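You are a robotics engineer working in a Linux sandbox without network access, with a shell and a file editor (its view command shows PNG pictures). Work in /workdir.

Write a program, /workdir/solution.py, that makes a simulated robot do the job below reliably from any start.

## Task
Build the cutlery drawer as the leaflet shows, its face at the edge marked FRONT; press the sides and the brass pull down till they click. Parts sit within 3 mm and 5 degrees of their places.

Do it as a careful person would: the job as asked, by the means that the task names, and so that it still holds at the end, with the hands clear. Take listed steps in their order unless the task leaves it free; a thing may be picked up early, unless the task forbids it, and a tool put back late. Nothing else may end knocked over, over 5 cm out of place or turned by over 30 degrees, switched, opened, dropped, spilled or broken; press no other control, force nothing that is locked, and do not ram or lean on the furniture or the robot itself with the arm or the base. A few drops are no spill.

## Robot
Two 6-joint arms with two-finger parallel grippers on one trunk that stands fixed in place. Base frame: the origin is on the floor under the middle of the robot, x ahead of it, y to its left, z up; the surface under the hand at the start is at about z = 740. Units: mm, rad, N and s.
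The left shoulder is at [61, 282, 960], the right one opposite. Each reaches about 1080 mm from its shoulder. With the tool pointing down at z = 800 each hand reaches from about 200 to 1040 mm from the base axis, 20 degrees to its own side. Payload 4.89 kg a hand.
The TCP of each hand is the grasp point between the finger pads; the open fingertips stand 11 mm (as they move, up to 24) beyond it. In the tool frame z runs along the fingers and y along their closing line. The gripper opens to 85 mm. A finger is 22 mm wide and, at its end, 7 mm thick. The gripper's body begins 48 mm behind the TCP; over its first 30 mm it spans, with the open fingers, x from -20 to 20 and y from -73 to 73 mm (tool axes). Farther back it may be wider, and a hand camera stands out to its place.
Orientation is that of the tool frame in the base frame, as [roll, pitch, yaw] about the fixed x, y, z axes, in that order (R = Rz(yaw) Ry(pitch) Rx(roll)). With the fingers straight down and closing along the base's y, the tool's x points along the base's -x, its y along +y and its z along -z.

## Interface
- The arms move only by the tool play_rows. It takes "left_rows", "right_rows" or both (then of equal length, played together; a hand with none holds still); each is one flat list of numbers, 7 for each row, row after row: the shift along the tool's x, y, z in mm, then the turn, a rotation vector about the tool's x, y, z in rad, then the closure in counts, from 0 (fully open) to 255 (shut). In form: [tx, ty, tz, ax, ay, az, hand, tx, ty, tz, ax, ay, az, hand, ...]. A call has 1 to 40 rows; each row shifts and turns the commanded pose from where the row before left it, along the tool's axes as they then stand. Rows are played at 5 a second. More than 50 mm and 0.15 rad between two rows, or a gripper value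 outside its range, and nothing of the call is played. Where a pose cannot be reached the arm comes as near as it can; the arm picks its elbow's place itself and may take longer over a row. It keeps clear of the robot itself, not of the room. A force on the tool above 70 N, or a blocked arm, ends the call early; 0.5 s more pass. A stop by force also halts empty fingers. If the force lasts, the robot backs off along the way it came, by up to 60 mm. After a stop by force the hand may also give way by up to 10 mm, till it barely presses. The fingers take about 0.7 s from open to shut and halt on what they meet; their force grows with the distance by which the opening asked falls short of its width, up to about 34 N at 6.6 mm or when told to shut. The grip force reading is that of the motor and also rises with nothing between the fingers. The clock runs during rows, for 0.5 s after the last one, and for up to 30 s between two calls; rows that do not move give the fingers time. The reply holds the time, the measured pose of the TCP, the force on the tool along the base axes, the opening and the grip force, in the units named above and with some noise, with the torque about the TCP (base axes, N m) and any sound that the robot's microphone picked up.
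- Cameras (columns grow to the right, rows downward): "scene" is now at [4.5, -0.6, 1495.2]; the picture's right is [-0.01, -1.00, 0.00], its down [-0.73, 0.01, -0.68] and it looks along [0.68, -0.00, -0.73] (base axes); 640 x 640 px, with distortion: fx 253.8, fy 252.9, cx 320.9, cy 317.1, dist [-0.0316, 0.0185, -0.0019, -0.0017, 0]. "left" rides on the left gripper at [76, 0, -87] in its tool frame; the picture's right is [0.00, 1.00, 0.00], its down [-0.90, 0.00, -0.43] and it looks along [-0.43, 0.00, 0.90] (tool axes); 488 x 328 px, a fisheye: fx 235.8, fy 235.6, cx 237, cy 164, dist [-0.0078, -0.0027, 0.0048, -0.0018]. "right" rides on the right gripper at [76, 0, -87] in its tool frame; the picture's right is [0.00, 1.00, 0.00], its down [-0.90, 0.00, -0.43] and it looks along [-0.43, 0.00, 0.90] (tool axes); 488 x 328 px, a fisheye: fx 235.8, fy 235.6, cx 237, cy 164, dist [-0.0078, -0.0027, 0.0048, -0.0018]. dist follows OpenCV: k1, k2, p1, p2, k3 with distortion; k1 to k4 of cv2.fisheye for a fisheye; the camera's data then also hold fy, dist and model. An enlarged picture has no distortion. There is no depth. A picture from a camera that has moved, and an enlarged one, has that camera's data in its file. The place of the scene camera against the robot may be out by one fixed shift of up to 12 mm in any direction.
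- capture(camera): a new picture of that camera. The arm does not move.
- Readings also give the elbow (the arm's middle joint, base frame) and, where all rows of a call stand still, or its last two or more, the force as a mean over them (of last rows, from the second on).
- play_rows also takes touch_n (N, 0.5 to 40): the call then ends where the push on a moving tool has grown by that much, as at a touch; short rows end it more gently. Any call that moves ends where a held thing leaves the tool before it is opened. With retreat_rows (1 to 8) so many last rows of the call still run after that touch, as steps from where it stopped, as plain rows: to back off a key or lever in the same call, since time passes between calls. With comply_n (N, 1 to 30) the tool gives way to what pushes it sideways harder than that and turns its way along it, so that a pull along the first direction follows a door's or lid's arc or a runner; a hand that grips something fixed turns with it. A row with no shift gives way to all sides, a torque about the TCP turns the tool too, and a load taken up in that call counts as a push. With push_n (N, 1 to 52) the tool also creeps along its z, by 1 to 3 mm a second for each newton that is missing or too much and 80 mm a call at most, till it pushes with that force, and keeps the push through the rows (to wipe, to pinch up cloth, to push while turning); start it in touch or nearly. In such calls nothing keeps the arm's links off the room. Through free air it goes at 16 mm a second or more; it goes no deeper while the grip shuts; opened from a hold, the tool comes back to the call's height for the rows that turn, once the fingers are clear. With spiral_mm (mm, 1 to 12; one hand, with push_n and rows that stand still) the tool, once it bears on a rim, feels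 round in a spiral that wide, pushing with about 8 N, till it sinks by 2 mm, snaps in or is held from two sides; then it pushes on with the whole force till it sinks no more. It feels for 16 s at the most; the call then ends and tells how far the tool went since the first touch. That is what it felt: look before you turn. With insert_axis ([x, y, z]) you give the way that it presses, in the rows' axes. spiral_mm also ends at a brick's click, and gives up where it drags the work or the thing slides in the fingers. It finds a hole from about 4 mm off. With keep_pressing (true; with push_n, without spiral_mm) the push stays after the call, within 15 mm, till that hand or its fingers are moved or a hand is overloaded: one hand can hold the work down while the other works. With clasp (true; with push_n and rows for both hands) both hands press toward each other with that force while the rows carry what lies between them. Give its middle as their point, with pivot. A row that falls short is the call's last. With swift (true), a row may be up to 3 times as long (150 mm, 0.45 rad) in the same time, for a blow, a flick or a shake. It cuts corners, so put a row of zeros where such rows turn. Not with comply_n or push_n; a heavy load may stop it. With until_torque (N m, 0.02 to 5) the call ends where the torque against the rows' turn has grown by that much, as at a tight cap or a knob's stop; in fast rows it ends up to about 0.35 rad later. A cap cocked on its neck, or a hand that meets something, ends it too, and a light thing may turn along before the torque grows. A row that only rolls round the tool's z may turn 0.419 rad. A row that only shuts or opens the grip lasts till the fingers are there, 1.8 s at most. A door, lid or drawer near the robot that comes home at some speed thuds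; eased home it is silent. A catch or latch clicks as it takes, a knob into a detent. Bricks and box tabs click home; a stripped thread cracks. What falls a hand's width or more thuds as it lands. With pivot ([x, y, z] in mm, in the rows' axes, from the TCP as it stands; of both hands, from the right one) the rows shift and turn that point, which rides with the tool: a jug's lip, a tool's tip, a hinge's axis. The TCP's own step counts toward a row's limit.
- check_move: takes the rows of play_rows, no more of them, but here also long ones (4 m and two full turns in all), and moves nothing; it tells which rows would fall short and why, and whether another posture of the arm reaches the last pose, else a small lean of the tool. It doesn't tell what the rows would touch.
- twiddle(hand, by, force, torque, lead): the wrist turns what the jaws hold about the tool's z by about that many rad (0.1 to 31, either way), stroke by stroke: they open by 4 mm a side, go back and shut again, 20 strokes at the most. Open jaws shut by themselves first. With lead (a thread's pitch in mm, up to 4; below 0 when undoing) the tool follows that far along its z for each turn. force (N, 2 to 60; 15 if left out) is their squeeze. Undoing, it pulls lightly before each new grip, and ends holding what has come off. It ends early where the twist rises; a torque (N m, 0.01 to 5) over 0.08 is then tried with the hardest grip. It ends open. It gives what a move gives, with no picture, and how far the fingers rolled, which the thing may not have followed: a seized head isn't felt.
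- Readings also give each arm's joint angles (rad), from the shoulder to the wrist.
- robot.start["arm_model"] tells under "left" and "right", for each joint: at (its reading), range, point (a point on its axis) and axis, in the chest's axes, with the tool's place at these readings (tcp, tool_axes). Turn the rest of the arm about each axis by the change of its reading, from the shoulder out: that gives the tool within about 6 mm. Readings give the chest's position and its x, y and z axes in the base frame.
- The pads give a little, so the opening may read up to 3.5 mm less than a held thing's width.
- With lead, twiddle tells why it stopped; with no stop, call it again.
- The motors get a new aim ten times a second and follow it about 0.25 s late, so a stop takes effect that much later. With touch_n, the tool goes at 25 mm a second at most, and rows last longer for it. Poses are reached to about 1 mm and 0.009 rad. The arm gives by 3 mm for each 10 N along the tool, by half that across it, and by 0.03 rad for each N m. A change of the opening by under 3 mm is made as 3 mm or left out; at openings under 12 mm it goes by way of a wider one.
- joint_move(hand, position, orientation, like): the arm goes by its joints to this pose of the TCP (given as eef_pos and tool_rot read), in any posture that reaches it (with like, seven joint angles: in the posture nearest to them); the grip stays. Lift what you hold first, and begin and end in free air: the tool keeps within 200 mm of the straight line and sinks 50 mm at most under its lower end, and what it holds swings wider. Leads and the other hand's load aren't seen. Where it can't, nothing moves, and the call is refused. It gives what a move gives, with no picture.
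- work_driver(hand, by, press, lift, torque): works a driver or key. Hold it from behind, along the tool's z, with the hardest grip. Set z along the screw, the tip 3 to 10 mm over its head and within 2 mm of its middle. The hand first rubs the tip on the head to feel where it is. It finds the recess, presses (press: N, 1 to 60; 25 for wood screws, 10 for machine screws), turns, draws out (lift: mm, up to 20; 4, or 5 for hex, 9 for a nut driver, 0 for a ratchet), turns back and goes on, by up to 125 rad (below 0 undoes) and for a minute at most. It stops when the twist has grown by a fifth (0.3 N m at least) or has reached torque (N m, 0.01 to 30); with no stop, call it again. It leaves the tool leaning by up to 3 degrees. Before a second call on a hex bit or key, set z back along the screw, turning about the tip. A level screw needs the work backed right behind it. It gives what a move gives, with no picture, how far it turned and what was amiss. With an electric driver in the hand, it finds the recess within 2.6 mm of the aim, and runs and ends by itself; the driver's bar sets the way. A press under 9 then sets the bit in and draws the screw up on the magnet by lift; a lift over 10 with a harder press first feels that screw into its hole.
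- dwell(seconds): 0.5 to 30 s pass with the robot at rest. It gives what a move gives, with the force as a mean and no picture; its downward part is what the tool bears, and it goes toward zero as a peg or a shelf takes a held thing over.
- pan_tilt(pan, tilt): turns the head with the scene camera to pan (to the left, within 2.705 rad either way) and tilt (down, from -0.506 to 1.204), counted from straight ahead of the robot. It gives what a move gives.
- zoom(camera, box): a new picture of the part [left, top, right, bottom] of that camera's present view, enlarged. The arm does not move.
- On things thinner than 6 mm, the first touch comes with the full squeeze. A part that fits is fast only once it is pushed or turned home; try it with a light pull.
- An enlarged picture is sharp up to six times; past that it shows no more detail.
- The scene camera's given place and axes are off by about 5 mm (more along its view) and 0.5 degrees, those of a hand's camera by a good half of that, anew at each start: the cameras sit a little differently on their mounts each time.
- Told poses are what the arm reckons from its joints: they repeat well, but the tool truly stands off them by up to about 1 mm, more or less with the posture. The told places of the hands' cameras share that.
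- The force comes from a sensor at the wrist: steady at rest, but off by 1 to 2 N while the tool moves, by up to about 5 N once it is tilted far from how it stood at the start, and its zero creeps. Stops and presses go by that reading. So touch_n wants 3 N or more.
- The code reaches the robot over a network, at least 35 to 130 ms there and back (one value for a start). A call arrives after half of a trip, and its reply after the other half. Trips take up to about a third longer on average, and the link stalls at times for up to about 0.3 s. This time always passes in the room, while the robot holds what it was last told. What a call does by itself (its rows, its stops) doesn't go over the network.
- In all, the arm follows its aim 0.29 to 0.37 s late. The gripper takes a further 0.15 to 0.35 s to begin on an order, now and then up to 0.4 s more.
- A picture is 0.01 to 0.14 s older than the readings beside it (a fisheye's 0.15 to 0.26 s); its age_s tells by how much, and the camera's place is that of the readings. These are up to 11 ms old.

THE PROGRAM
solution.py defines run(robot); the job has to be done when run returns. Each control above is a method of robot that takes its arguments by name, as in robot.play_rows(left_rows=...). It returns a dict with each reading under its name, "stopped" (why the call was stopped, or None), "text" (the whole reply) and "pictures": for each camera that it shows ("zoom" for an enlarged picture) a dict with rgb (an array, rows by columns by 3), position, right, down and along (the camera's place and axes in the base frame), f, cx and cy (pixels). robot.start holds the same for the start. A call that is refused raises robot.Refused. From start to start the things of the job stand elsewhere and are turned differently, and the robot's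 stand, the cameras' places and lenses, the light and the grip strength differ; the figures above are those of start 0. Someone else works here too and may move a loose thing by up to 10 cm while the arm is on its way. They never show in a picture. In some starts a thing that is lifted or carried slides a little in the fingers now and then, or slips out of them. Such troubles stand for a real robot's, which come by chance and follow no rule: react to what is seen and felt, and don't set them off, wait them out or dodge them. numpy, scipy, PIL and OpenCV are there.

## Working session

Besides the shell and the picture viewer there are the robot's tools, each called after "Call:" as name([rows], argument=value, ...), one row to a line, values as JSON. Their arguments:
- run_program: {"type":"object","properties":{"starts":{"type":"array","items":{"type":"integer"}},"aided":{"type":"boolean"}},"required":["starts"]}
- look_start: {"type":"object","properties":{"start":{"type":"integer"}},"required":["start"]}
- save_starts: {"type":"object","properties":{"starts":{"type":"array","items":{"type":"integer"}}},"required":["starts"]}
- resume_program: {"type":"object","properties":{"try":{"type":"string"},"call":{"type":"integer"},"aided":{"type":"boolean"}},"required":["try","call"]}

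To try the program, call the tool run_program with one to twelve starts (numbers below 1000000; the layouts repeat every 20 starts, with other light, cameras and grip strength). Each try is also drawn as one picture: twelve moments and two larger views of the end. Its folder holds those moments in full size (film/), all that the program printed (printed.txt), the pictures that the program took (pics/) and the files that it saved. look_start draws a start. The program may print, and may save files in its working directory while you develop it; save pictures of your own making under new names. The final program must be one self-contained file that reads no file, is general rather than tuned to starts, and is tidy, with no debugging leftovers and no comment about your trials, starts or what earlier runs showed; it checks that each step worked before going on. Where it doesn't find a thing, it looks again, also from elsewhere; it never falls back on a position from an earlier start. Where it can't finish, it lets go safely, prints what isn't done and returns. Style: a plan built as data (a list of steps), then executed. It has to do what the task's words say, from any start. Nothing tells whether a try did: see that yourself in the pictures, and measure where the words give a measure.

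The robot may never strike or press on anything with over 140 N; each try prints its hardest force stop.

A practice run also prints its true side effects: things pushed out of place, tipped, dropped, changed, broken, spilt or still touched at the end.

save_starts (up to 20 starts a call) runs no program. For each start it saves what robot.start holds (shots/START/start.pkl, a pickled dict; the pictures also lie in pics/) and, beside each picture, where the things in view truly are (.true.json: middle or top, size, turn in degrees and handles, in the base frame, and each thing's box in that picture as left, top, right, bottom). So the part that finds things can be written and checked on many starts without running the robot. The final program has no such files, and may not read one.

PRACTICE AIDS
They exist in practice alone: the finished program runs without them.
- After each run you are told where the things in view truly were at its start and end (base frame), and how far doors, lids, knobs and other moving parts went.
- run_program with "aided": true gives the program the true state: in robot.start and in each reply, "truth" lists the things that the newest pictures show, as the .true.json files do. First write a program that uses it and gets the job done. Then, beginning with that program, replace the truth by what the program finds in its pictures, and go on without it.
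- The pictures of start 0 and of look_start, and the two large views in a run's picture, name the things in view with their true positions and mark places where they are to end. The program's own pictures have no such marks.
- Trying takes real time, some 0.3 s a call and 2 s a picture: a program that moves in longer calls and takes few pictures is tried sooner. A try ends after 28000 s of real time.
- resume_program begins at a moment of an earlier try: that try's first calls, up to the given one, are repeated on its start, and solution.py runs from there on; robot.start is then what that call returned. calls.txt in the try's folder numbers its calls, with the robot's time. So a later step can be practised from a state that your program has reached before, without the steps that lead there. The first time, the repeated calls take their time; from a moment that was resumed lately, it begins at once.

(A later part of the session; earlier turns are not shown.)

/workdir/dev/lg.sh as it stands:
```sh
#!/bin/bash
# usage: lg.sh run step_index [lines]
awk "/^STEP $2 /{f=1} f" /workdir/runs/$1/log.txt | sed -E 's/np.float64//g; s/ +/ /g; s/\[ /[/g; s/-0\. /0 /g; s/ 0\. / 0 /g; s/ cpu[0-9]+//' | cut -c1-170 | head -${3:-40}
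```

```bash
cd /workdir; bash dev/lg.sh 047_start254 2 120 | cut -c1-200
```

```text
STEP 2 #80 left side
[211s #80] build_in left side
[211s #80] pick left side
 scores ((0.84), (0.84))
 confirm [0 -0.3 0 0 0 -0.2] err None
 scores ((0.88), (0.86))
 confirm [-0.3 0 0 0. 0 0.3] err None
transfer left 0.015860602326768416
[231s #91] insert left left side 
 call 92 play_rows | stopped in row 5 (left hand): the held thing left the tool; the commanded pose is now the | heard 
SETBACK the left side slipped out of the left hand
[233s #92] get_clear
[233s #92] build_in left side
[233s #92] find left side
[233s #92] look_for left side 
 found [((0.07), -118), ((0.29), -19), ((0.85), 388)]
 at [823.75 188.52 782.98] up [0 -0.72 0.69] err None
[237s #97] park left side
[237s #97] drag left side 
[278s #104] get_clear
 call 106 play_rows | | heard thud
[281s #106] find left side
[281s #106] look_for left side 
 found [None, ((0.21), -35), ((0.87), 212)]
 at [934.53 43.19 753.8 ] up [-0.03 1. -0.05] err None
[286s #111] park left side
[286s #111] hand_over left side 
[286s #111] pick left side
 scores ((0.78), (0.78))
 confirm [-0.4 3.2 0 -53.5 -0.5 33.2] err None
 scores ((0.86), (0.85))
 confirm [0.1 -2.9 0.1 6.8 -1.3 -30.3] err None
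 part 0.61 [-2.5 -0.1 -0.4 0.1 -0.1 -24.1] err None
 scores ((0.65), (0.65))
 confirm [0.8 -2.1 3.2 1.8 -5.8 13.8] err None
 scores ((0.74), (0.83))
 confirm [-1.3 -1.6 -0.7 -41.7 -18.5 -0.9] err None
[358s #137] pick left side
transfer left 0.3773452491242107
[358s #137] insert left left side 
 drawer 0.93
 part 0.85 [2.9 0.5 -1.9 0.2 21.2 0.4] err None drawer [-0.5 0 1.2] err None
 call 142 play_rows | stopped in row 8 (left hand): the held thing left the tool; the commanded pose is now the | heard 
SETBACK the left side slipped out of the left hand
[370s #142] get_clear
[373s #144] get_clear
[378s #146] build_in left side
 drawer 0.85
[383s #148] find left side
[383s #148] look_for left side 
 found [((0.09), -116), ((0.32), -7), ((0.84), 520)]
 at [719.96 80.6 770.17] up [0.06 -0.88 0.47] err None
[394s #155] pick left side
 scores ((0.74), (0.74))
 confirm [0.1 0.2 1.8 2.7 0.5 4.1] err None
 scores ((0.82), (0.78))
 confirm [-0.1 0 0.4 0.7 -2.2 -0.1] err None
transfer left 11.365891368876106
[426s #165] insert left left side 
 drawer 0.95
 part 0.89 [0.5 0.6 -2.4 -0.1 2.9 -0.1] err None drawer [0.2 0.4 1.1] err None
 drawer 0.95
 part 0.73 [0. 0 -0.1 0 -0.2 0 ] err None drawer [-0.5 -0.1 -0.4] err None
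 rim 4.5 force [0.2 -0.2 -0.4] [-0.09, 0.13, 0.01]
 short 1.1 (0, 0)
[450s #180] secure left side left side
[450s #180] press left side 
 excess at touch 0.4
 pressing [0. 0 0.] [0. 0 0.] [-0.1 0.1 0.9] wanted [0. 0 20.9]
 pressing [0.2 -0.3 -0.2] [0.01 0 -5.2 ] [-1.3 0.5 9.8] wanted [0. 0 29.8]
 call 185 play_rows | | heard snap
 pressing [-0.3 -0.3 -1.2] [-0.28 0.1 -10.4 ] [-3.5 2.3 18.6] wanted [0. 0 38.6]
 pressed [-0.3 -0.3 -1.2] [-3.5 2.3 18.6] excess -0.8
[459s #186] inspect left side 
 drawer 0.95
 part 0.88 [0.1 -0.2 0.5 3.1 -0.5 -2.7] err None drawer [0.2 -0.1 1.2] err None
 off [0. 0.2 0.6 3.1 -0.5 -2.8]
STEP 3 #189 right side
[461s #189] build_in right side
[461s #189] pick right side
 scores ((0.86), (0.86))
 confirm [-5.1 -0.5 0 0 0 -7.3] err None
 scores ((0.88), (0.87))
 confirm [-0.2 0.2 0 0 0 0. ] err None
transfer left 0.7277471532117845
[474s #198] insert left right side 
 drawer 0.90
 part 0.88 [-0.5 -0.4 0.4 -0.2 0.9 0.1] err None drawer [0. -0.5 -0.8] err None
 drawer 0.91
 part 0.58 [0 0 -0.1 0 0.2 0.1] err None drawer [0.5 0.3 -1.6] err None
 rim 4.5 force [-0.3 -0.8 0.1] [-0.13, 0.07, 0.07]
 short 1.8 (0, 0)
[500s #214] secure right side right side
[500s #214] press right side 
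 excess at touch -0.2
 pressing [0. 0 0.] [0. 0 0.] [0.4 0 1.9] wanted [0 -0.03 21.9 ]
 pressing [0. -0.1 -0.2] [0.11 -0.02 -5.2 ] [-0.1 -0.1 9.2] wanted [0 -0.04 29.2 ]
 call 219 play_rows | | heard snap
 pressing [0. 0.2 -1.1] [0.12 -0.01 -10.4 ] [-1.5 1.3 17.7] wanted [0 -0.05 37.7 ]
 pressed [0. 0.2 -1.1] [-1.5 1.3 17.7] excess -1.3
[509s #220] inspect right side 
 drawer 0.91
 part 0.86 [0.5 -0.5 0.5 -2. -0.5 -1.9] err None drawer [-0.6 0.1 0.9] err None
 off [0.2 -0.2 0.5 -2. -0.5 -2.1]
STEP 4 #223 inner front
[510s #223] build_in inner front
[510s #223] pick inner front
 scores ((0.86), (0.86))
 confirm [-0.1 -0.2 0 0. 0 -1.4] err None
 scores ((0.9), (0.86))
 confirm [0.2 0.1 0 0 0 -0.1] err None
transfer right 0.09203157285111603
[534s #236] insert right inner front 
 drawer 0.89
 part 0.88 [-0.4 0.8 0.1 0 4. -0.2] err None drawer [0 0.4 -1.6] err None
 drawer 0.88
 part 0.87 [0.4 0 0.2 0 -2.2 0 ] err None drawer [0.4 0.1 0 ] err None
 rim 63.5 force [-0.8 -0.2 -0.5] [0.03, -0.07, 0.03]
 rim 58 force [-0.6 0 0.1] [0.0, -0.05, 0.0]
 short 0.2 (0, 0)
```

```bash
cd /workdir; cat src/90_plan.py src/95_run.py
```

```text
# ---------------------------------------------------------------------------------------------
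# The leaflet's steps
# ---------------------------------------------------------------------------------------------

@dataclass(eq=False)
class Step:
    """A part and its seat.  The rims are the heights over the seat at which the part enters
    holes or grooves.  It starts down in front of its seat by the lead, to keep it off its
    neighbours.  Just over its seat it moves to and fro by the rub, to drop into a notch."""
    part: str
    seat: np.ndarray
    rims: tuple
    lead: float = 0.0
    rub: float = 0.0


ACROSS = np.pi / 2
ASSEMBLY = [
    Step("left side", seat("left side", -123, 0, yaw=ACROSS), (9,)),
    Step("right side", seat("right side", 123, 0, yaw=ACROSS), (9,)),
    Step("inner front", seat("inner front", 0, -123), (68,)),
    Step("back", seat("back", 0, 123), (68,)),
    Step("cross divider", seat("cross divider", 0, 58), (68,)),
    *(Step("long divider", seat("long divider", x, -32.5, yaw=ACROSS), (68, 45))
      for x in LONG_SLOTS),
    *(Step("short divider", seat("short divider", x, 90.5, yaw=ACROSS), (68, 45))
      for x in SHORT_SLOTS),
    Step("face", seat("face", 0, -145.2, foot=3), (77, 20), lead=2.5),
    Step("pull", seat("pull", 0, -153.4, foot=82), (16,), rub=3.5),
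    Step("till", seat("till", 0, 88, foot=57), (23,), lead=1.5),
]


# ---------------------------------------------------------------------------------------------
# Carrying out the plan
# ---------------------------------------------------------------------------------------------

ATTEMPTS = 12
TOLERANCE = 2.0


def park(cell, part, onward=None, site=None):
    """Set the part down clear of the drawer and of its way to a new site; returns whether there
    was a way to."""
    bottom = cell.world.bottom
    site = bottom.pose if site is None else site
    keep_clear = (swept(bottom.shape.boxes, bottom.pose, site).grown(-30)
                  + finished_drawer(ASSEMBLY).at(site))
    transfer = plan_parking(cell.arms, cell.world, part, keep_clear, onward)
    if transfer:
        pick(cell, transfer, part)
        set_down(cell, transfer.arm, transfer.goal)
    return transfer is not None


def pass_on(cell, part, goal):
    """Get the part from one hand into the other; returns whether there was a way to."""
    handover = plan_handover(cell.arms, cell.world, part, goal)
    if handover:
        hand_over(cell, part, *handover)
    return handover is not None


def draw_out(cell, part):
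    """Draw the part to where it is easier to take; returns whether there was a way to."""
    plan = None if holder(cell.arms, part) else plan_drag(cell.arms, cell.world, part)
    if plan:
        (place, way), before = plan, part.pose[:3, 3]
        drag(cell, part, place, way, 8)
        part.lose()
        get_clear(cell)
        find(cell, part)
        followed = np.linalg.norm(part.pose[:3, 3] - before) > 25
        part.snags = () if followed else (*part.snags, unit(way))
    return plan is not None


def prepare(cell):
    """Clear a site that the arms reach well, bring the bottom there and read its print."""
    world, bottom = cell.world, cell.world.bottom
    if world.drawer_doubted:
        look_at_drawer(cell)
    find_lost(cell)
    site = plan_site(cell.arms, world, ASSEMBLY)
    log('site', site[:2, 3] - bottom.pose[:2, 3])
    hindrances = in_the_way(world, site, ASSEMBLY) + [arm.load for arm in cell.arms if arm.load]
    for part in reversed(dict.fromkeys(hindrances)):
        cell.part = part
        if not park(cell, part, site=site):
            draw_out(cell, part)
            raise Setback(f"the {part.name} is in the way")
    way, cell.part = site[:3, 3] - bottom.pose[:3, 3], None
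    if np.linalg.norm(way) > 10:
        drag(cell, bottom, top_of(bottom) + 60 * unit(way), way, 20)
    read_front(cell, look_at_drawer(cell))
    room, planned_room = (room_to_build(world, pose, ASSEMBLY) for pose in (bottom.pose, site))
    if apart(bottom.shape, bottom.pose, site) > 35 or room < min(3, planned_room - 3):
        raise Setback("the bottom isn't at its site")


def fetch(cell, part, step):
    """Get the part into a hand that can seat it; returns the transfer that is left to do."""
    world = cell.world
    for _ in range(4):
        goal = world.bottom.pose @ step.seat
        transfer = plan_transfer(cell.arms, world, part, goal)
        if transfer:
            pick(cell, transfer, part)
            return transfer
        if not (park(cell, part, onward=goal) or pass_on(cell, part, goal)
                or draw_out(cell, part) or park(cell, part)):
            break
    if not holder(cell.arms, part):
        for doubted in [other for other in world.loose if other.boxes().gap(part.boxes()) < 25]:
            doubted.lose()
    raise Setback(f"no hand can take the {part.name} to its seat")


def secure(cell, part, step):
    """Press the part home and make sure that it is; returns whether it is."""
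    world = cell.world
    seat = inverse(world.bottom.pose) @ nearest_alike(
        part.shape, world.bottom.pose @ step.seat, part.pose)
    fast = click_home(cell, [part, *world.built])
    off = inspect(cell, part, seat)
    if part.shape.catches:
        return fast
    if np.hypot(*off[:2]) > TOLERANCE or np.abs(off[3:]).max() > 0.06:
        return False
    if abs(off[2]) < TOLERANCE:
        return True
    part.pose = upright(part.shape, part.pose)
    fingers = gripper_boxes(0).at(press(cell, part, (0, 0), GENTLE))
    return fingers.gap(part.shape.boxes.at(world.bottom.pose @ seat)) < TOLERANCE


def nearly_seated(cell, part, step):
    goal = cell.world.bottom.pose @ step.seat
    off = np.abs(difference(nearest_alike(part.shape, part.pose, goal), goal))
    limits = 4, 4, min(12, step.rims[-1] - 2), 0.1, 0.1, 0.05
    return not holder(cell.arms, part) and np.all(off < limits)


def build_in(cell, step):
    """Take a part to its seat, unless it is there, and see it home."""
    world = cell.world
    part = cell.part = world.next_part(step.part)
    if world.drawer_doubted:
        look_at_drawer(cell)
    if cell.clicked:
        part.pose = world.bottom.pose @ step.seat
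    if not holder(cell.arms, part):
        find_lost(cell)
    if part.pose is None:
        find(cell, part)
    if not (nearly_seated(cell, part, step) and secure(cell, part, step)):
        transfer = fetch(cell, part, step)
        log('transfer', transfer.arm.side, transfer.cost)
        insert(cell, transfer.arm, step, inverse(world.bottom.pose) @ transfer.goal)
        if not secure(cell, part, step):
            raise Setback(f"the {part.name} doesn't go home")
    part.seat, cell.part = step.seat, None
    world.set_drawer(world.bottom.pose)


def check_catches(cell):
    if not click_home(cell, cell.world.built):
        raise Setback("not all catches were heard to click")


def finish(cell):
    """Set down what is still held, and take the hands away."""
    for arm in cell.arms:
        if arm.load and not park(cell, arm.load):
            lay_down(cell, arm)
    get_clear(cell)
    for arm in cell.arms:
        cell.rest(arm)


def start_afresh(cell):
    """Set down what is held, take the hands away, and doubt the drawer and the part at issue."""
    cell.world.drawer_doubted = True
    finish(cell)
    if cell.part and cell.part.pose is not None:
        cell.part.lose()


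def persist(cell, action, *arguments):
    """Carry out an action, and after a setback try it again; afresh, if that setback has come
    before.  Returns the last setback if all attempts fail, else None."""
    troubles = []
    for _ in range(ATTEMPTS):
        try:
            if troubles:
                get_clear(cell)
                if troubles.count(troubles[-1]) % 2 == 0:
                    start_afresh(cell)
            action(cell, *arguments)
            return None
        except Setback as setback:
            log('SETBACK', setback)
            troubles.append(str(setback))
    return troubles[-1]


PLAN = [("finding the parts", survey), ("laying out the bottom", prepare),
        *((f"building in the {step.part}", build_in, step) for step in ASSEMBLY),
        ("making sure of the catches", check_catches)]


def run(robot):
    cell = Cell(robot, [step.part for step in ASSEMBLY])
    for index, (_, action, *arguments) in enumerate(PLAN):
        trouble = persist(cell, action, *arguments)
        if trouble:
            print(f"Given up: {trouble}. Not done: {', '.join(name for name, *_ in PLAN[index:])}.")
            break
    trouble = persist(cell, finish)
    if trouble:
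        print(f"The hands aren't clear: {trouble}.")
```

```bash
cd /workdir; sed -n 95,112p runs/047_start254/calls.txt | cut -c1-400; ls runs/047_start254/pics | sed -n 30,70p | tr '\n' ' '; ls runs/047_start254/film
```

```text
95 236.8 s capture
96 236.9 s zoom
97 237.0 s zoom
98 266.1 s play_rows
99 269.5 s play_rows
100 271.4 s play_rows
101 272.6 s play_rows
102 275.3 s play_rows
103 276.7 s play_rows
104 277.9 s play_rows
105 279.9 s play_rows
106 281.3 s play_rows
107 283.9 s play_rows
108 285.9 s play_rows
109 286.0 s capture
110 286.1 s zoom
111 286.2 s zoom
112 307.0 s play_rows
028_right.png 034_left.json 034_left.png 041_right.json 041_right.png 048_left.json 048_left.png 049_zoom.json 049_zoom.png 050_zoom.json 050_zoom.png 053_left.json 053_left.png 054_zoom.json 054_zoom.png 055_zoom.json 055_zoom.png 059_left.json 059_left.png 060_zoom.json 060_zoom.png 061_zoom.json 061_zoom.png 066_left.json 066_left.png 069_left.json 069_left.png 077_left.json 077_left.png 078_zoom.json 078_zoom.png 098_right.json 098_right.png 104_left.json 104_left.png 106_left.json 106_left.png 115_left.json 115_left.png 116_zoom.json 116_zoom.png 00_0s.png
01_28s.png
02_99s.png
03_161s.png
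04_209s.png
05_281s.png
06_411s.png
07_510s.png
08_631s.png
09_784s.png
10_1074s.png
11_1212s.png
```

```bash
cd /workdir; cat src/70_planning.py
```

```text
# ---------------------------------------------------------------------------------------------
# Planning of grasps, ways and places
# ---------------------------------------------------------------------------------------------

WIDEST_GRASP = 70.0
GRASP_DEPTHS = (32.0, 24.0, 17.0, 13.5)
GRASP_TILTS = (0.0, -0.17, 0.17, -0.35, 0.35, -0.52, 0.52, -0.7, 0.7)
GRASP_OFFSETS = (0.0, -20.0, 20.0, -40.0, 40.0, -70.0, 70.0)
LEAST_SLOPE, GOOD_SLOPE = 0.3, 0.7
TRAVEL_MARGIN = 20.0
MEETING_PLACES = ((0.0, 0.0), (-150.0, 1.5), (150.0, 1.5))


@dataclass
class Grasp:
    """The tool's pose in the part's frame, the width held and the opening to come with."""
    tool: np.ndarray
    width: float
    opening: int
    cost: float


@lru_cache(maxsize=None)
def grasps(name, axis, sign):
    """The grasps that come at the shape along one of its axes, the firmest first."""
    shape, found = SHAPES[name], []
    inward = sign * np.eye(3)[axis]
    for centre, half in zip(shape.holds.centres, shape.holds.halves):
        deepest = 2 * half[axis] - 2
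        depths = sorted({min(depth, deepest) for depth in GRASP_DEPTHS})
        for closing, flip in itertools.product({0, 1, 2} - {axis}, (1, -1)):
            width, across = 2 * half[closing], flip * np.eye(3)[closing]
            along = np.cross(across, inward)
            frame = np.eye(4)
            frame[:3] = np.column_stack([along, across, inward, centre - half[axis] * inward])
            for depth, tilt, offset in itertools.product(depths, GRASP_TILTS, GRASP_OFFSETS):
                if width > WIDEST_GRASP or abs(offset) > max(abs(half @ along) - 25, 0):
                    continue
                tip = shift(offset + depth / 2 * np.tan(tilt), 0, depth - 11 * abs(np.sin(tilt)))
                tool = frame @ tip @ spin(Y, tilt) @ shift(z=-tip_reach(width))
                cost = (6 * abs(tilt) + abs(offset + centre @ along) / 14
                        + abs(centre @ across) / 20 + (depths[-1] - depth) / 7)
                found.append(Grasp(tool, width, int(width + (18 if width > 15 else 14)), cost))
                found.append(Grasp(tool, width, int(width + 8), cost + 1.5))
    return sorted(found, key=lambda grasp: grasp.cost)


def grasps_from_above(part):
    """The grasps along those of the part's axes that slope enough, the firmest first."""
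    found = (grasps(part.name, axis, -np.sign(slope))
             for axis, slope in enumerate(part.pose[2, :3]) if abs(slope) > LEAST_SLOPE)
    return sorted(sum(found, []), key=lambda grasp: grasp.cost)


def raised(pose, height):
    return shift(z=height) @ pose


def clearance(boxes, obstacles):
    return min(boxes.gap(obstacles), boxes.lowest() - TABLE)


def free_height(boxes, obstacles, margin):
    """How far the boxes have to rise to be clear of the obstacles."""
    return next((height for height in np.arange(margin, 200.0, 2.0)
                 if boxes.at(shift(z=height)).gap(obstacles) >= margin), 200.0)


def holder(arms, part):
    return next((arm for arm in arms if arm.load is part), None)


class Spot:
    """A pose at which a part is to be taken or let go, with the obstacles there."""

    def __init__(self, shape, pose, obstacles):
        self.pose, self.own, self.obstacles = pose, shape.boxes.at(pose), obstacles
        self.lift = free_height(self.own, obstacles, 6.0) + 12
        self.least_slope = GOOD_SLOPE if np.abs(pose[2, :3]).max() > 0.97 else LEAST_SLOPE

    def cost(self, arm, grasp):
        """What it costs the arm to use this grasp here; infinite if it can't."""
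        tool, strain = self.pose @ grasp.tool, 0.0
        slope = -tool[2, 2]
        for pose in (tool, raised(tool, self.lift), tool @ shift(z=-60)):
            posture = arm.posture(pose)
            strain = max(strain, posture.strain)
            if slope < self.least_slope or not posture.easy:
                return np.inf
        gripper, links = gripper_boxes(grasp.opening), arm.posture(tool).boxes().grown(12)
        fingers = (gripper + gripper_boxes(round(grasp.width))).at(tool)
        if gripper.at(tool).gap(self.own) < 1 or (fingers + links).lowest() < TABLE + 1:
            return np.inf
        hand = joined(gripper.at(tool @ shift(z=-back)) for back in (0, 20, 45))
        room = (hand + links).gap(self.obstacles, 6.0)
        if room < 1.2:
            return np.inf
        return strain + max(0, 6 - room) / 2 + 25 * max(0, GOOD_SLOPE - slope)


@dataclass
class Transfer:
    """Which arm holds a part, how, and the pose at which it takes it or lets go of it."""
    arm: Arm
    grasp: Grasp
    goal: np.ndarray
    cost: float


def cost_of_misses(part, tool):
    """What it costs to grasp at a pose like those at which the hand got no hold."""
    count = sum(abs(tool[:3, 1] @ miss[:3, 1]) > 0.9 and np.linalg.norm((tool - miss)[:3, 3]) < 15
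                for miss in part.misses)
    return 2.0 * count if count < 3 else np.inf


def ways_to_hold(arms, obstacles, part):
    """The ways to take the part where it is, the firmest first; or the way it is held."""
    arm = holder(arms, part)
    if arm:
        yield Transfer(arm, replace(arm.grasp, tool=inverse(arm.hold), cost=0.0), part.pose, 0.0)
        return
    spot = Spot(part.shape, part.pose, obstacles)
    for grasp, arm in itertools.product(grasps_from_above(part), arms):
        cost = grasp.cost + spot.cost(arm, grasp) + cost_of_misses(part, part.pose @ grasp.tool)
        if np.isfinite(cost):
            yield Transfer(arm, grasp, part.pose, cost)


def ways_to_seat(arms, obstacles, name, goal):
    """The ways to hold a part at its goal, or at a pose that is alike."""
    for turn in SHAPES[name].symmetries:
        yield from ways_to_hold(arms, obstacles, Part(name, goal @ turn))


def plan_transfer(arms, world, part, goal, holds=None):
    """The best way to take the part to the goal, or to a pose that is alike; or None."""
    obstacles = world.obstacles(without=[part])
    spots = [Spot(part.shape, goal @ turn, obstacles) for turn in part.shape.symmetries]
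    best = Transfer(None, None, None, np.inf)
    for hold in ways_to_hold(arms, obstacles, part) if holds is None else holds:
        arm, grasp = hold.arm, hold.grasp
        if grasp.cost > best.cost:
            break
        for spot in spots:
            turns = [arm.posture(pose @ grasp.tool).turn for pose in (part.pose, spot.pose)]
            cost = hold.cost + spot.cost(arm, grasp) + 0.15 * abs(turns[1] - turns[0])
            if cost < best.cost:
                best = Transfer(arm, grasp, spot.pose, cost)
    return best if best.arm else None


def varied(holds, count):
    """The best of the holds, but only one for each place and slant of a hand."""
    chosen = {}
    for hold in sorted(holds, key=lambda hold: hold.cost):
        tool = hold.grasp.tool
        mark = *np.rint(tool[:3, :3].ravel() * 2), *np.rint(tool[:3, 3] @ tool[:3, :2] / 15)
        chosen.setdefault((hold.arm.side, *mark), hold)
    return list(chosen.values())[:count]


def plan_meeting(world, part, giver, taker, aside, roll):
    """A pose of the part above the table at which both hands can hold it, so far aside and rolled
    about the line between the wrists; None if there is none."""
    tools = giver.grasp.tool, taker.grasp.tool
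    across = unit(carry(tools[1], -240 * Z) - carry(tools[0], -240 * Z))
    down = tools[0][:3, 2] + tools[1][:3, 2] - 0.1 * tools[0][:3, 0]
    ahead = unit(np.cross(down, across))
    frame = np.eye(4)
    frame[:3, :3] = np.column_stack([ahead, across, np.cross(ahead, across)])
    facing = spin(Y, roll) @ spin(Z, np.pi * (giver.arm.sign > 0)) @ inverse(frame)
    obstacles = world.obstacles(without=[part])
    leans = sorted(itertools.product((0, -0.4, 0.4), (0, -0.4, 0.4), (0, -0.4, 0.4, -0.8, 0.8)),
                   key=np.linalg.norm)
    for height, lean, ahead in itertools.product((140, 190, 250), leans, (170, 90)):
        pose = make_pose((world.table[0, 0] + ahead, aside, TABLE + height), lean) @ facing
        sides = []
        for hold in (giver, taker):
            poses = [pose @ hold.grasp.tool @ shift(z=-back) for back in (0, 110)]
            postures = [hold.arm.posture(tool) for tool in poses]
            if all(posture.easy and posture.strain < 0.5 for posture in postures):
                sides.append((joined(gripper_boxes(hold.grasp.opening).at(tool) for tool in poses),
                              joined(posture.boxes() for posture in postures)))
        if len(sides) == 2 and sides[0][1].gap(sides[1][1]) > 30 and clearance(
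                joined([*sides[0], *sides[1], part.shape.boxes.at(pose)]), obstacles) > 30:
            return pose
    return None


def keep_apart(holds):
    """Whether these are holds of two hands that come at a part without meeting each other."""
    hands = (joined(gripper_boxes(hold.grasp.opening).at(hold.grasp.tool @ shift(z=-back))
                    for back in (0, 25, 50)) for hold in holds)
    return holds[0].arm is not holds[1].arm and Boxes.gap(*hands, 13.0) > 12


def plan_handover(arms, world, part, goal):
    """How one hand takes the part, where it passes it on, and how the other seats it; or None."""
    obstacles = world.obstacles(without=[part])
    pairs = itertools.product(varied(ways_to_hold(arms, obstacles, part), 60),
                              varied(ways_to_seat(arms, obstacles, part.name, goal), 60))
    pairs = filter(keep_apart, sorted(pairs, key=lambda pair: pair[0].cost + pair[1].cost))
    for place, (giver, taker) in itertools.product(MEETING_PLACES, itertools.islice(pairs, 30)):
        meeting = plan_meeting(world, part, giver, taker, *place)
        if meeting is not None:
            return giver, meeting, taker
    return None


def finished_drawer(steps):
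    return SHAPES["bottom"].boxes + joined(SHAPES[step.part].boxes.at(step.seat) for step in steps)


def reach_to_spare(arm, name, pose, lift):
    """The arm's spare reach with the tool pointing down at the part's top, lifted."""
    return arm.posture(look_down(pose[:3, 3] + (SHAPES[name].half[2] + lift) * Z)).spare


def swept(boxes, start, goal):
    """The boxes at several points of a straight push from the start to the goal."""
    return joined(boxes.at(moved_to(start, place))
                  for place in np.linspace(start[:3, 3], goal[:3, 3], 5))


def in_the_way(world, site, steps):
    """The loose parts that would hinder the bottom's way to the site or the work there."""
    path = swept(world.bottom.shape.boxes, world.bottom.pose, site)
    drawer = finished_drawer(steps).at(site)
    return [part for part in world.loose if not world.racked(part)
            and (part.boxes().gap(path) < 12 or part.boxes().gap(drawer, 80) < 50)]


def room_to_build(world, site, steps):
    """How far the finished drawer would stay from the racks and the leaflet."""
    return finished_drawer(steps).at(site).gap(world.obstacles(without=world.parts))


def rehearse(arms, world, site, steps):
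    """The cost of all transfers with the bottom at the site."""
    world, total = world.imagined(), 0.0
    for part in in_the_way(world, site, steps):
        part.pose = None
    world.set_drawer(site)
    for step in steps:
        part, goal = world.next_part(step.part), site @ step.seat
        if not any(ways_to_seat(arms, world.obstacles(without=[part]), part.name, goal)):
            total += 100
        elif part.pose is not None:
            transfer = plan_transfer(arms, world, part, goal)
            total += min(transfer.cost if transfer else np.inf, 20 if world.racked(part) else 8)
        part.pose, part.seat = goal, step.seat
    return total


def plan_site(arms, world, steps):
    """Where on the table the arms can best build the drawer."""
    start, finished, bottom = world.bottom.pose, finished_drawer(steps), world.bottom.shape.boxes
    movable = [part for part in world.loose if not world.racked(part)]
    fixed = world.obstacles(without=[world.bottom, *movable])
    room = min(bottom.at(start).gap(fixed) - 2, 10)
    fetchers = {part.name: [arm for arm in arms if reach_to_spare(arm, part.name, part.pose, 0) > 0]
                for part in world.loose if part not in movable}
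    options = []
    for dx, dy in itertools.product(range(48, -300, -12), range(-120, 121, 20)):
        site = shift(dx, dy) @ start
        overhang = world.table[0, 0] - bottom.at(site).corners()[..., 0].min()
        if (dx or dy) and (overhang > 15 or swept(bottom, start, site).gap(fixed) < room):
            continue
        spares = np.array([max(reach_to_spare(arm, step.part, site @ step.seat, 70)
                               for arm in fetchers.get(step.part) or arms) for step in steps])
        cost = (np.sum(np.maximum(25 - spares, 0) ** 2) / 600 + max(0, overhang + 75) ** 2 / 1300
                + max(0, 40 - finished.at(site).gap(fixed)) / 8 + np.hypot(dx, dy) / 100
                + max(0, 16 - room_to_build(world, site, steps))
                + 2 * bool(dx or dy) + 3 * len(in_the_way(world, site, steps)))
        options.append((cost, site))
    options.sort(key=lambda option: option[0])
    best, least = start, np.inf
    for cost, site in options[:40:2]:
        if cost > options[0][0] + (least - 20) / 4 + 1:
            break
        total = cost + rehearse(arms, world, site, steps)
        if total < least:
            best, least = site, total
    return best


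def plan_parking(arms, world, part, keep_clear, onward=None):
    """A transfer that sets the part down, as it stands, at a free spot; if an onward goal is
    given, at one from which it can be taken there."""
    obstacles = world.obstacles(without=[part])
    holds = varied(ways_to_hold(arms, obstacles, part), 40)
    holds.sort(key=lambda hold: hold.grasp.cost)
    arm = holder(arms, part)
    rest = moved_to(squared(POINT_DOWN @ arm.hold if arm else part.pose), (0, 0, 0))
    rest = spin(Z, heading(part.pose) - heading(rest)) @ rest
    rest = raised(rest, TABLE - part.shape.boxes.at(rest).lowest())
    topples = part.shape.hull.at(rest).lowest() > TABLE + 1
    seatings = holds if onward is None else list(ways_to_seat(arms, obstacles, part.name, onward))
    if not holds or not seatings or (topples and onward is not None):
        return None
    bases = [np.array([arm.base[:2] for arm in {way.arm for way in ways}])
             for ways in (holds, seatings)]
    spots = []
    for x, y in itertools.product(range(440, 960, 25), range(-700, 701, 35)):
        remoteness = max(np.linalg.norm(group - (x, y), axis=1).min() for group in bases)
        cost = np.linalg.norm(part.pose[:2, 3] - (x, y)) + 2 * max(0, remoteness - 750)
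        if remoteness < 950:
            spots += [(cost + 30 * abs(turn), x, y, turn) for turn in np.arange(-3, 5) * np.pi / 4]

    def leads_on(pose):
        holds_there = ways_to_hold(arms, obstacles, Part(part.name, pose))
        return plan_transfer(arms, world, part, onward, holds_there) is not None

    taken = obstacles + keep_clear
    for margin in (65.0, 40.0, 25.0):
        poses = (shift(x, y) @ spin(Z, turn) @ rest for _, x, y, turn in sorted(spots))
        free = (pose for pose in poses for boxes in [part.shape.hull.at(pose)]
                if world.on_table(boxes, 25) and boxes.gap(taken, margin) == margin)
        for pose in itertools.islice(free, 0, 180, 3):
            transfer = plan_transfer(arms, world, part, pose, holds)
            if transfer and (onward is None or leads_on(transfer.goal)):
                return transfer
    return None


def toward_base(arm, place):
    return unit((arm.base - place) * (1, 1, 0))


def leaning_out(arm, place, lean, turn, aside=0.0):
    """The tool at a place, pointing down but for leans away from the arm's base and aside."""
    outward = -toward_base(arm, place)
    tool = look_down((0, 0, 0), np.arctan2(outward[1], outward[0]) + turn)
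    return moved_to(make_pose(turn=lean * np.cross(outward, Z) + aside * outward) @ tool, place)


def viewpoint(arm, target, distance, turn, obstacles):
    """A pose of the tool, well above the table, from which its camera looks at the target."""
    moving = arm.moving() if arm.load else gripper_boxes(FULL_OPENING)
    for lean in np.arange(0, 0.85, 0.05):
        pose = leaning_out(arm, target, lean, turn)
        pose = moved_to(pose, 2 * target - carry(pose @ CAMERA_MOUNT, distance * Z))
        pose = raised(pose, max(0, TABLE + 138 - moving.at(pose).lowest()))
        if arm.posture(pose).easy and moving.at(pose).gap(obstacles) > 25:
            return pose
    return None


def plan_fingertip(arms, places, obstacles, dragged):
    """An arm and a pose that sets its shut fingertips on the first of the places, with room to
    carry them on to the others and what is dragged along; None if there is none."""
    options = []
    for arm, lean, aside, turn in itertools.product(
            arms, np.arange(10) / 10, (0, -0.3, 0.3), np.arange(-4, 8) * np.pi / 6):
        pose = leaning_out(arm, places[0], lean, turn, aside) @ shift(z=-tip_reach(0))
        pose = raised(pose, places[0][2] - gripper_boxes(0)[:4].at(pose).lowest())
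        poses = [shift(*(place - places[0])) @ pose for place in places]
        postures = [arm.posture(raised(pose, height)) for pose in poses for height in (-15, 30)]
        if all(posture.easy for posture in postures):
            hands = [gripper_boxes(0).at(raised(pose, 6)) for pose in poses]
            room = min(joined([*hands, postures[0].boxes().grown(8)]).gap(obstacles, 6.0),
                       hands[0].gap(dragged), hands[0][4:].lowest() - TABLE - 14)
            cost = (8 * np.hypot(lean, aside) + max(posture.strain for posture in postures) - room
                    + 0.1 * abs(postures[0].turn - arm.posture(arm.pose).turn)
                    + np.linalg.norm(arm.pose[:3, 3] - places[0]) / 400)
            options += [(cost, arm, pose)] if room > 0 else []
    return min(options, key=lambda option: option[0])[1:] if options else None


def top_of(part):
    """The point of the part's upper face that lies over its middle."""
    above = part.pose[:3, 3] + 500 * Z
    return above - part.shape.hull.at(part.pose).depths(above, -Z[None]) * Z


def behind(part, way):
    """A spot on the table from which fingertips that go this way sweep the part along."""
    far = part.pose[:3, 3] - 500 * unit(way)
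    rim = far + part.shape.hull.at(part.pose).depths(far, unit(way)[None]) * unit(way)
    return np.r_[(rim - 24 * unit(way))[:2], TABLE]


def plan_drag(arms, world, part):
    """A place for the fingertips, behind the part or else on it, and a way from there that brings
    it to where it is easier to take, or at least off other things; or None.  The part should
    brush little and go along its length, and not the way it has snagged."""
    obstacles, half, options = world.obstacles(without=[part]), part.shape.half, []
    grid = np.mgrid[-1:1:21j, -1:1:5j, -1:1:5j].reshape(3, -1).T * half
    points, core = carry(part.pose, grid), part.shape.hull.grown(-half / 2)

    def brushing(way):
        return np.mean([obstacles.grown(margin).contain(points + way) for margin in (-3, 3, 12)])

    def cost_at(pose):
        holds = ways_to_hold(arms, obstacles.grown(8), Part(part.name, pose))
        shadow = carry(pose, grid) * (1, 1, 0) + (TABLE + 15) * Z
        return min((hold.cost for hold in itertools.islice(holds, 8)),
                   default=60 + 60 * obstacles.grown(10).contain(shadow).mean())

    for angle, length in itertools.product(np.arange(12) * np.pi / 6, (50, 90, 140)):
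        way = length * spin(Z, heading(part.pose) + angle)[:3, 0]
        goal = shift(*way) @ part.pose
        brushed = [brushing(share * way) for share in np.linspace(0, 1, 8)]
        if (world.on_table(core.at(goal), 45) and max(brushed) < brushed[0] + 0.02
                and all(unit(way) @ snag < 0.8 for snag in part.snags)):
            effort = length * (0.01 + 0.2 * np.mean(brushed)) + 20 * brushed[0] * abs(np.sin(angle))
            cost = cost_at(goal) + effort
            options += [(cost, behind(part, way), way + 10 * unit(way)),
                        (cost + 4, top_of(part), way)]
    present = cost_at(part.pose)
    options.sort(key=lambda option: option[0])
    return next(((place, way) for cost, place, way in options if cost < present and plan_fingertip(
        arms, np.linspace(place, place + way, 6), obstacles, part.boxes())), None)


def within_reach(arm, pose):
    """The pose, drawn toward the arm's base till the arm reaches it."""
    for distance in range(0, 400, 10):
        nearer = shift(*(distance * toward_base(arm, pose[:3, 3]))) @ pose
        if arm.posture(nearer).spare > 8:
            return nearer
    return pose


def plan_route(arm, goal, obstacles):
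    """Poses to go through to the goal, low but clear of the obstacles; None if there are none."""
    start, moving = arm.aim, arm.moving()
    ends = [(end[:3, 3], max(clearance(moving.at(end), obstacles), 0)) for end in (start, goal)]

    def free(pose):
        posture = arm.posture(pose)
        wanted = min(gap - 1 + max(0, np.linalg.norm(pose[:3, 3] - place) - 60) / 4
                     for place, gap in ends)
        return (posture.feasible and posture.boxes().gap(obstacles) > 10
                and clearance(moving.at(pose), obstacles) >= min(wanted, TRAVEL_MARGIN))

    def passable(corners):
        ways = (arm.way(first, second, 25.0, 0.12) for first, second in zip(corners, corners[1:]))
        return all(free(pose) for way in ways for pose in way)

    def routes():
        yield [goal]
        heights = np.arange(min(start[2, 3], goal[2, 3]), 1150, 12.0)
        overheads = [[within_reach(arm, raised(end, max(0, height - end[2, 3])))
                      for end in (start, goal)] for height in heights]
        for first, last in overheads:
            way = arm.way(first, last)
            middle = way[len(way) // 2]
            yield [first, last, goal]
            yield [first, shift(*(100 * toward_base(arm, middle[:3, 3]))) @ middle, last, goal]
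        random = np.random.default_rng(0)
        for first, last in random.choice(overheads + [[start, goal]], 150):
            turned, moved = random.choice([first, *arm.way(first, last)], 2)
            detour = moved_to(turned, moved[:3, 3] + random.uniform((-200, -200, 0), 200))
            yield [first, detour, last, goal]

    return next((corners for corners in routes() if passable([start, *corners])), None)
```

```bash
cd /workdir; ls pics | head -50
```

```text
all.png
m.png
m1.png
m2.png
m3.png
pulls.png
v.png
v2.png
```

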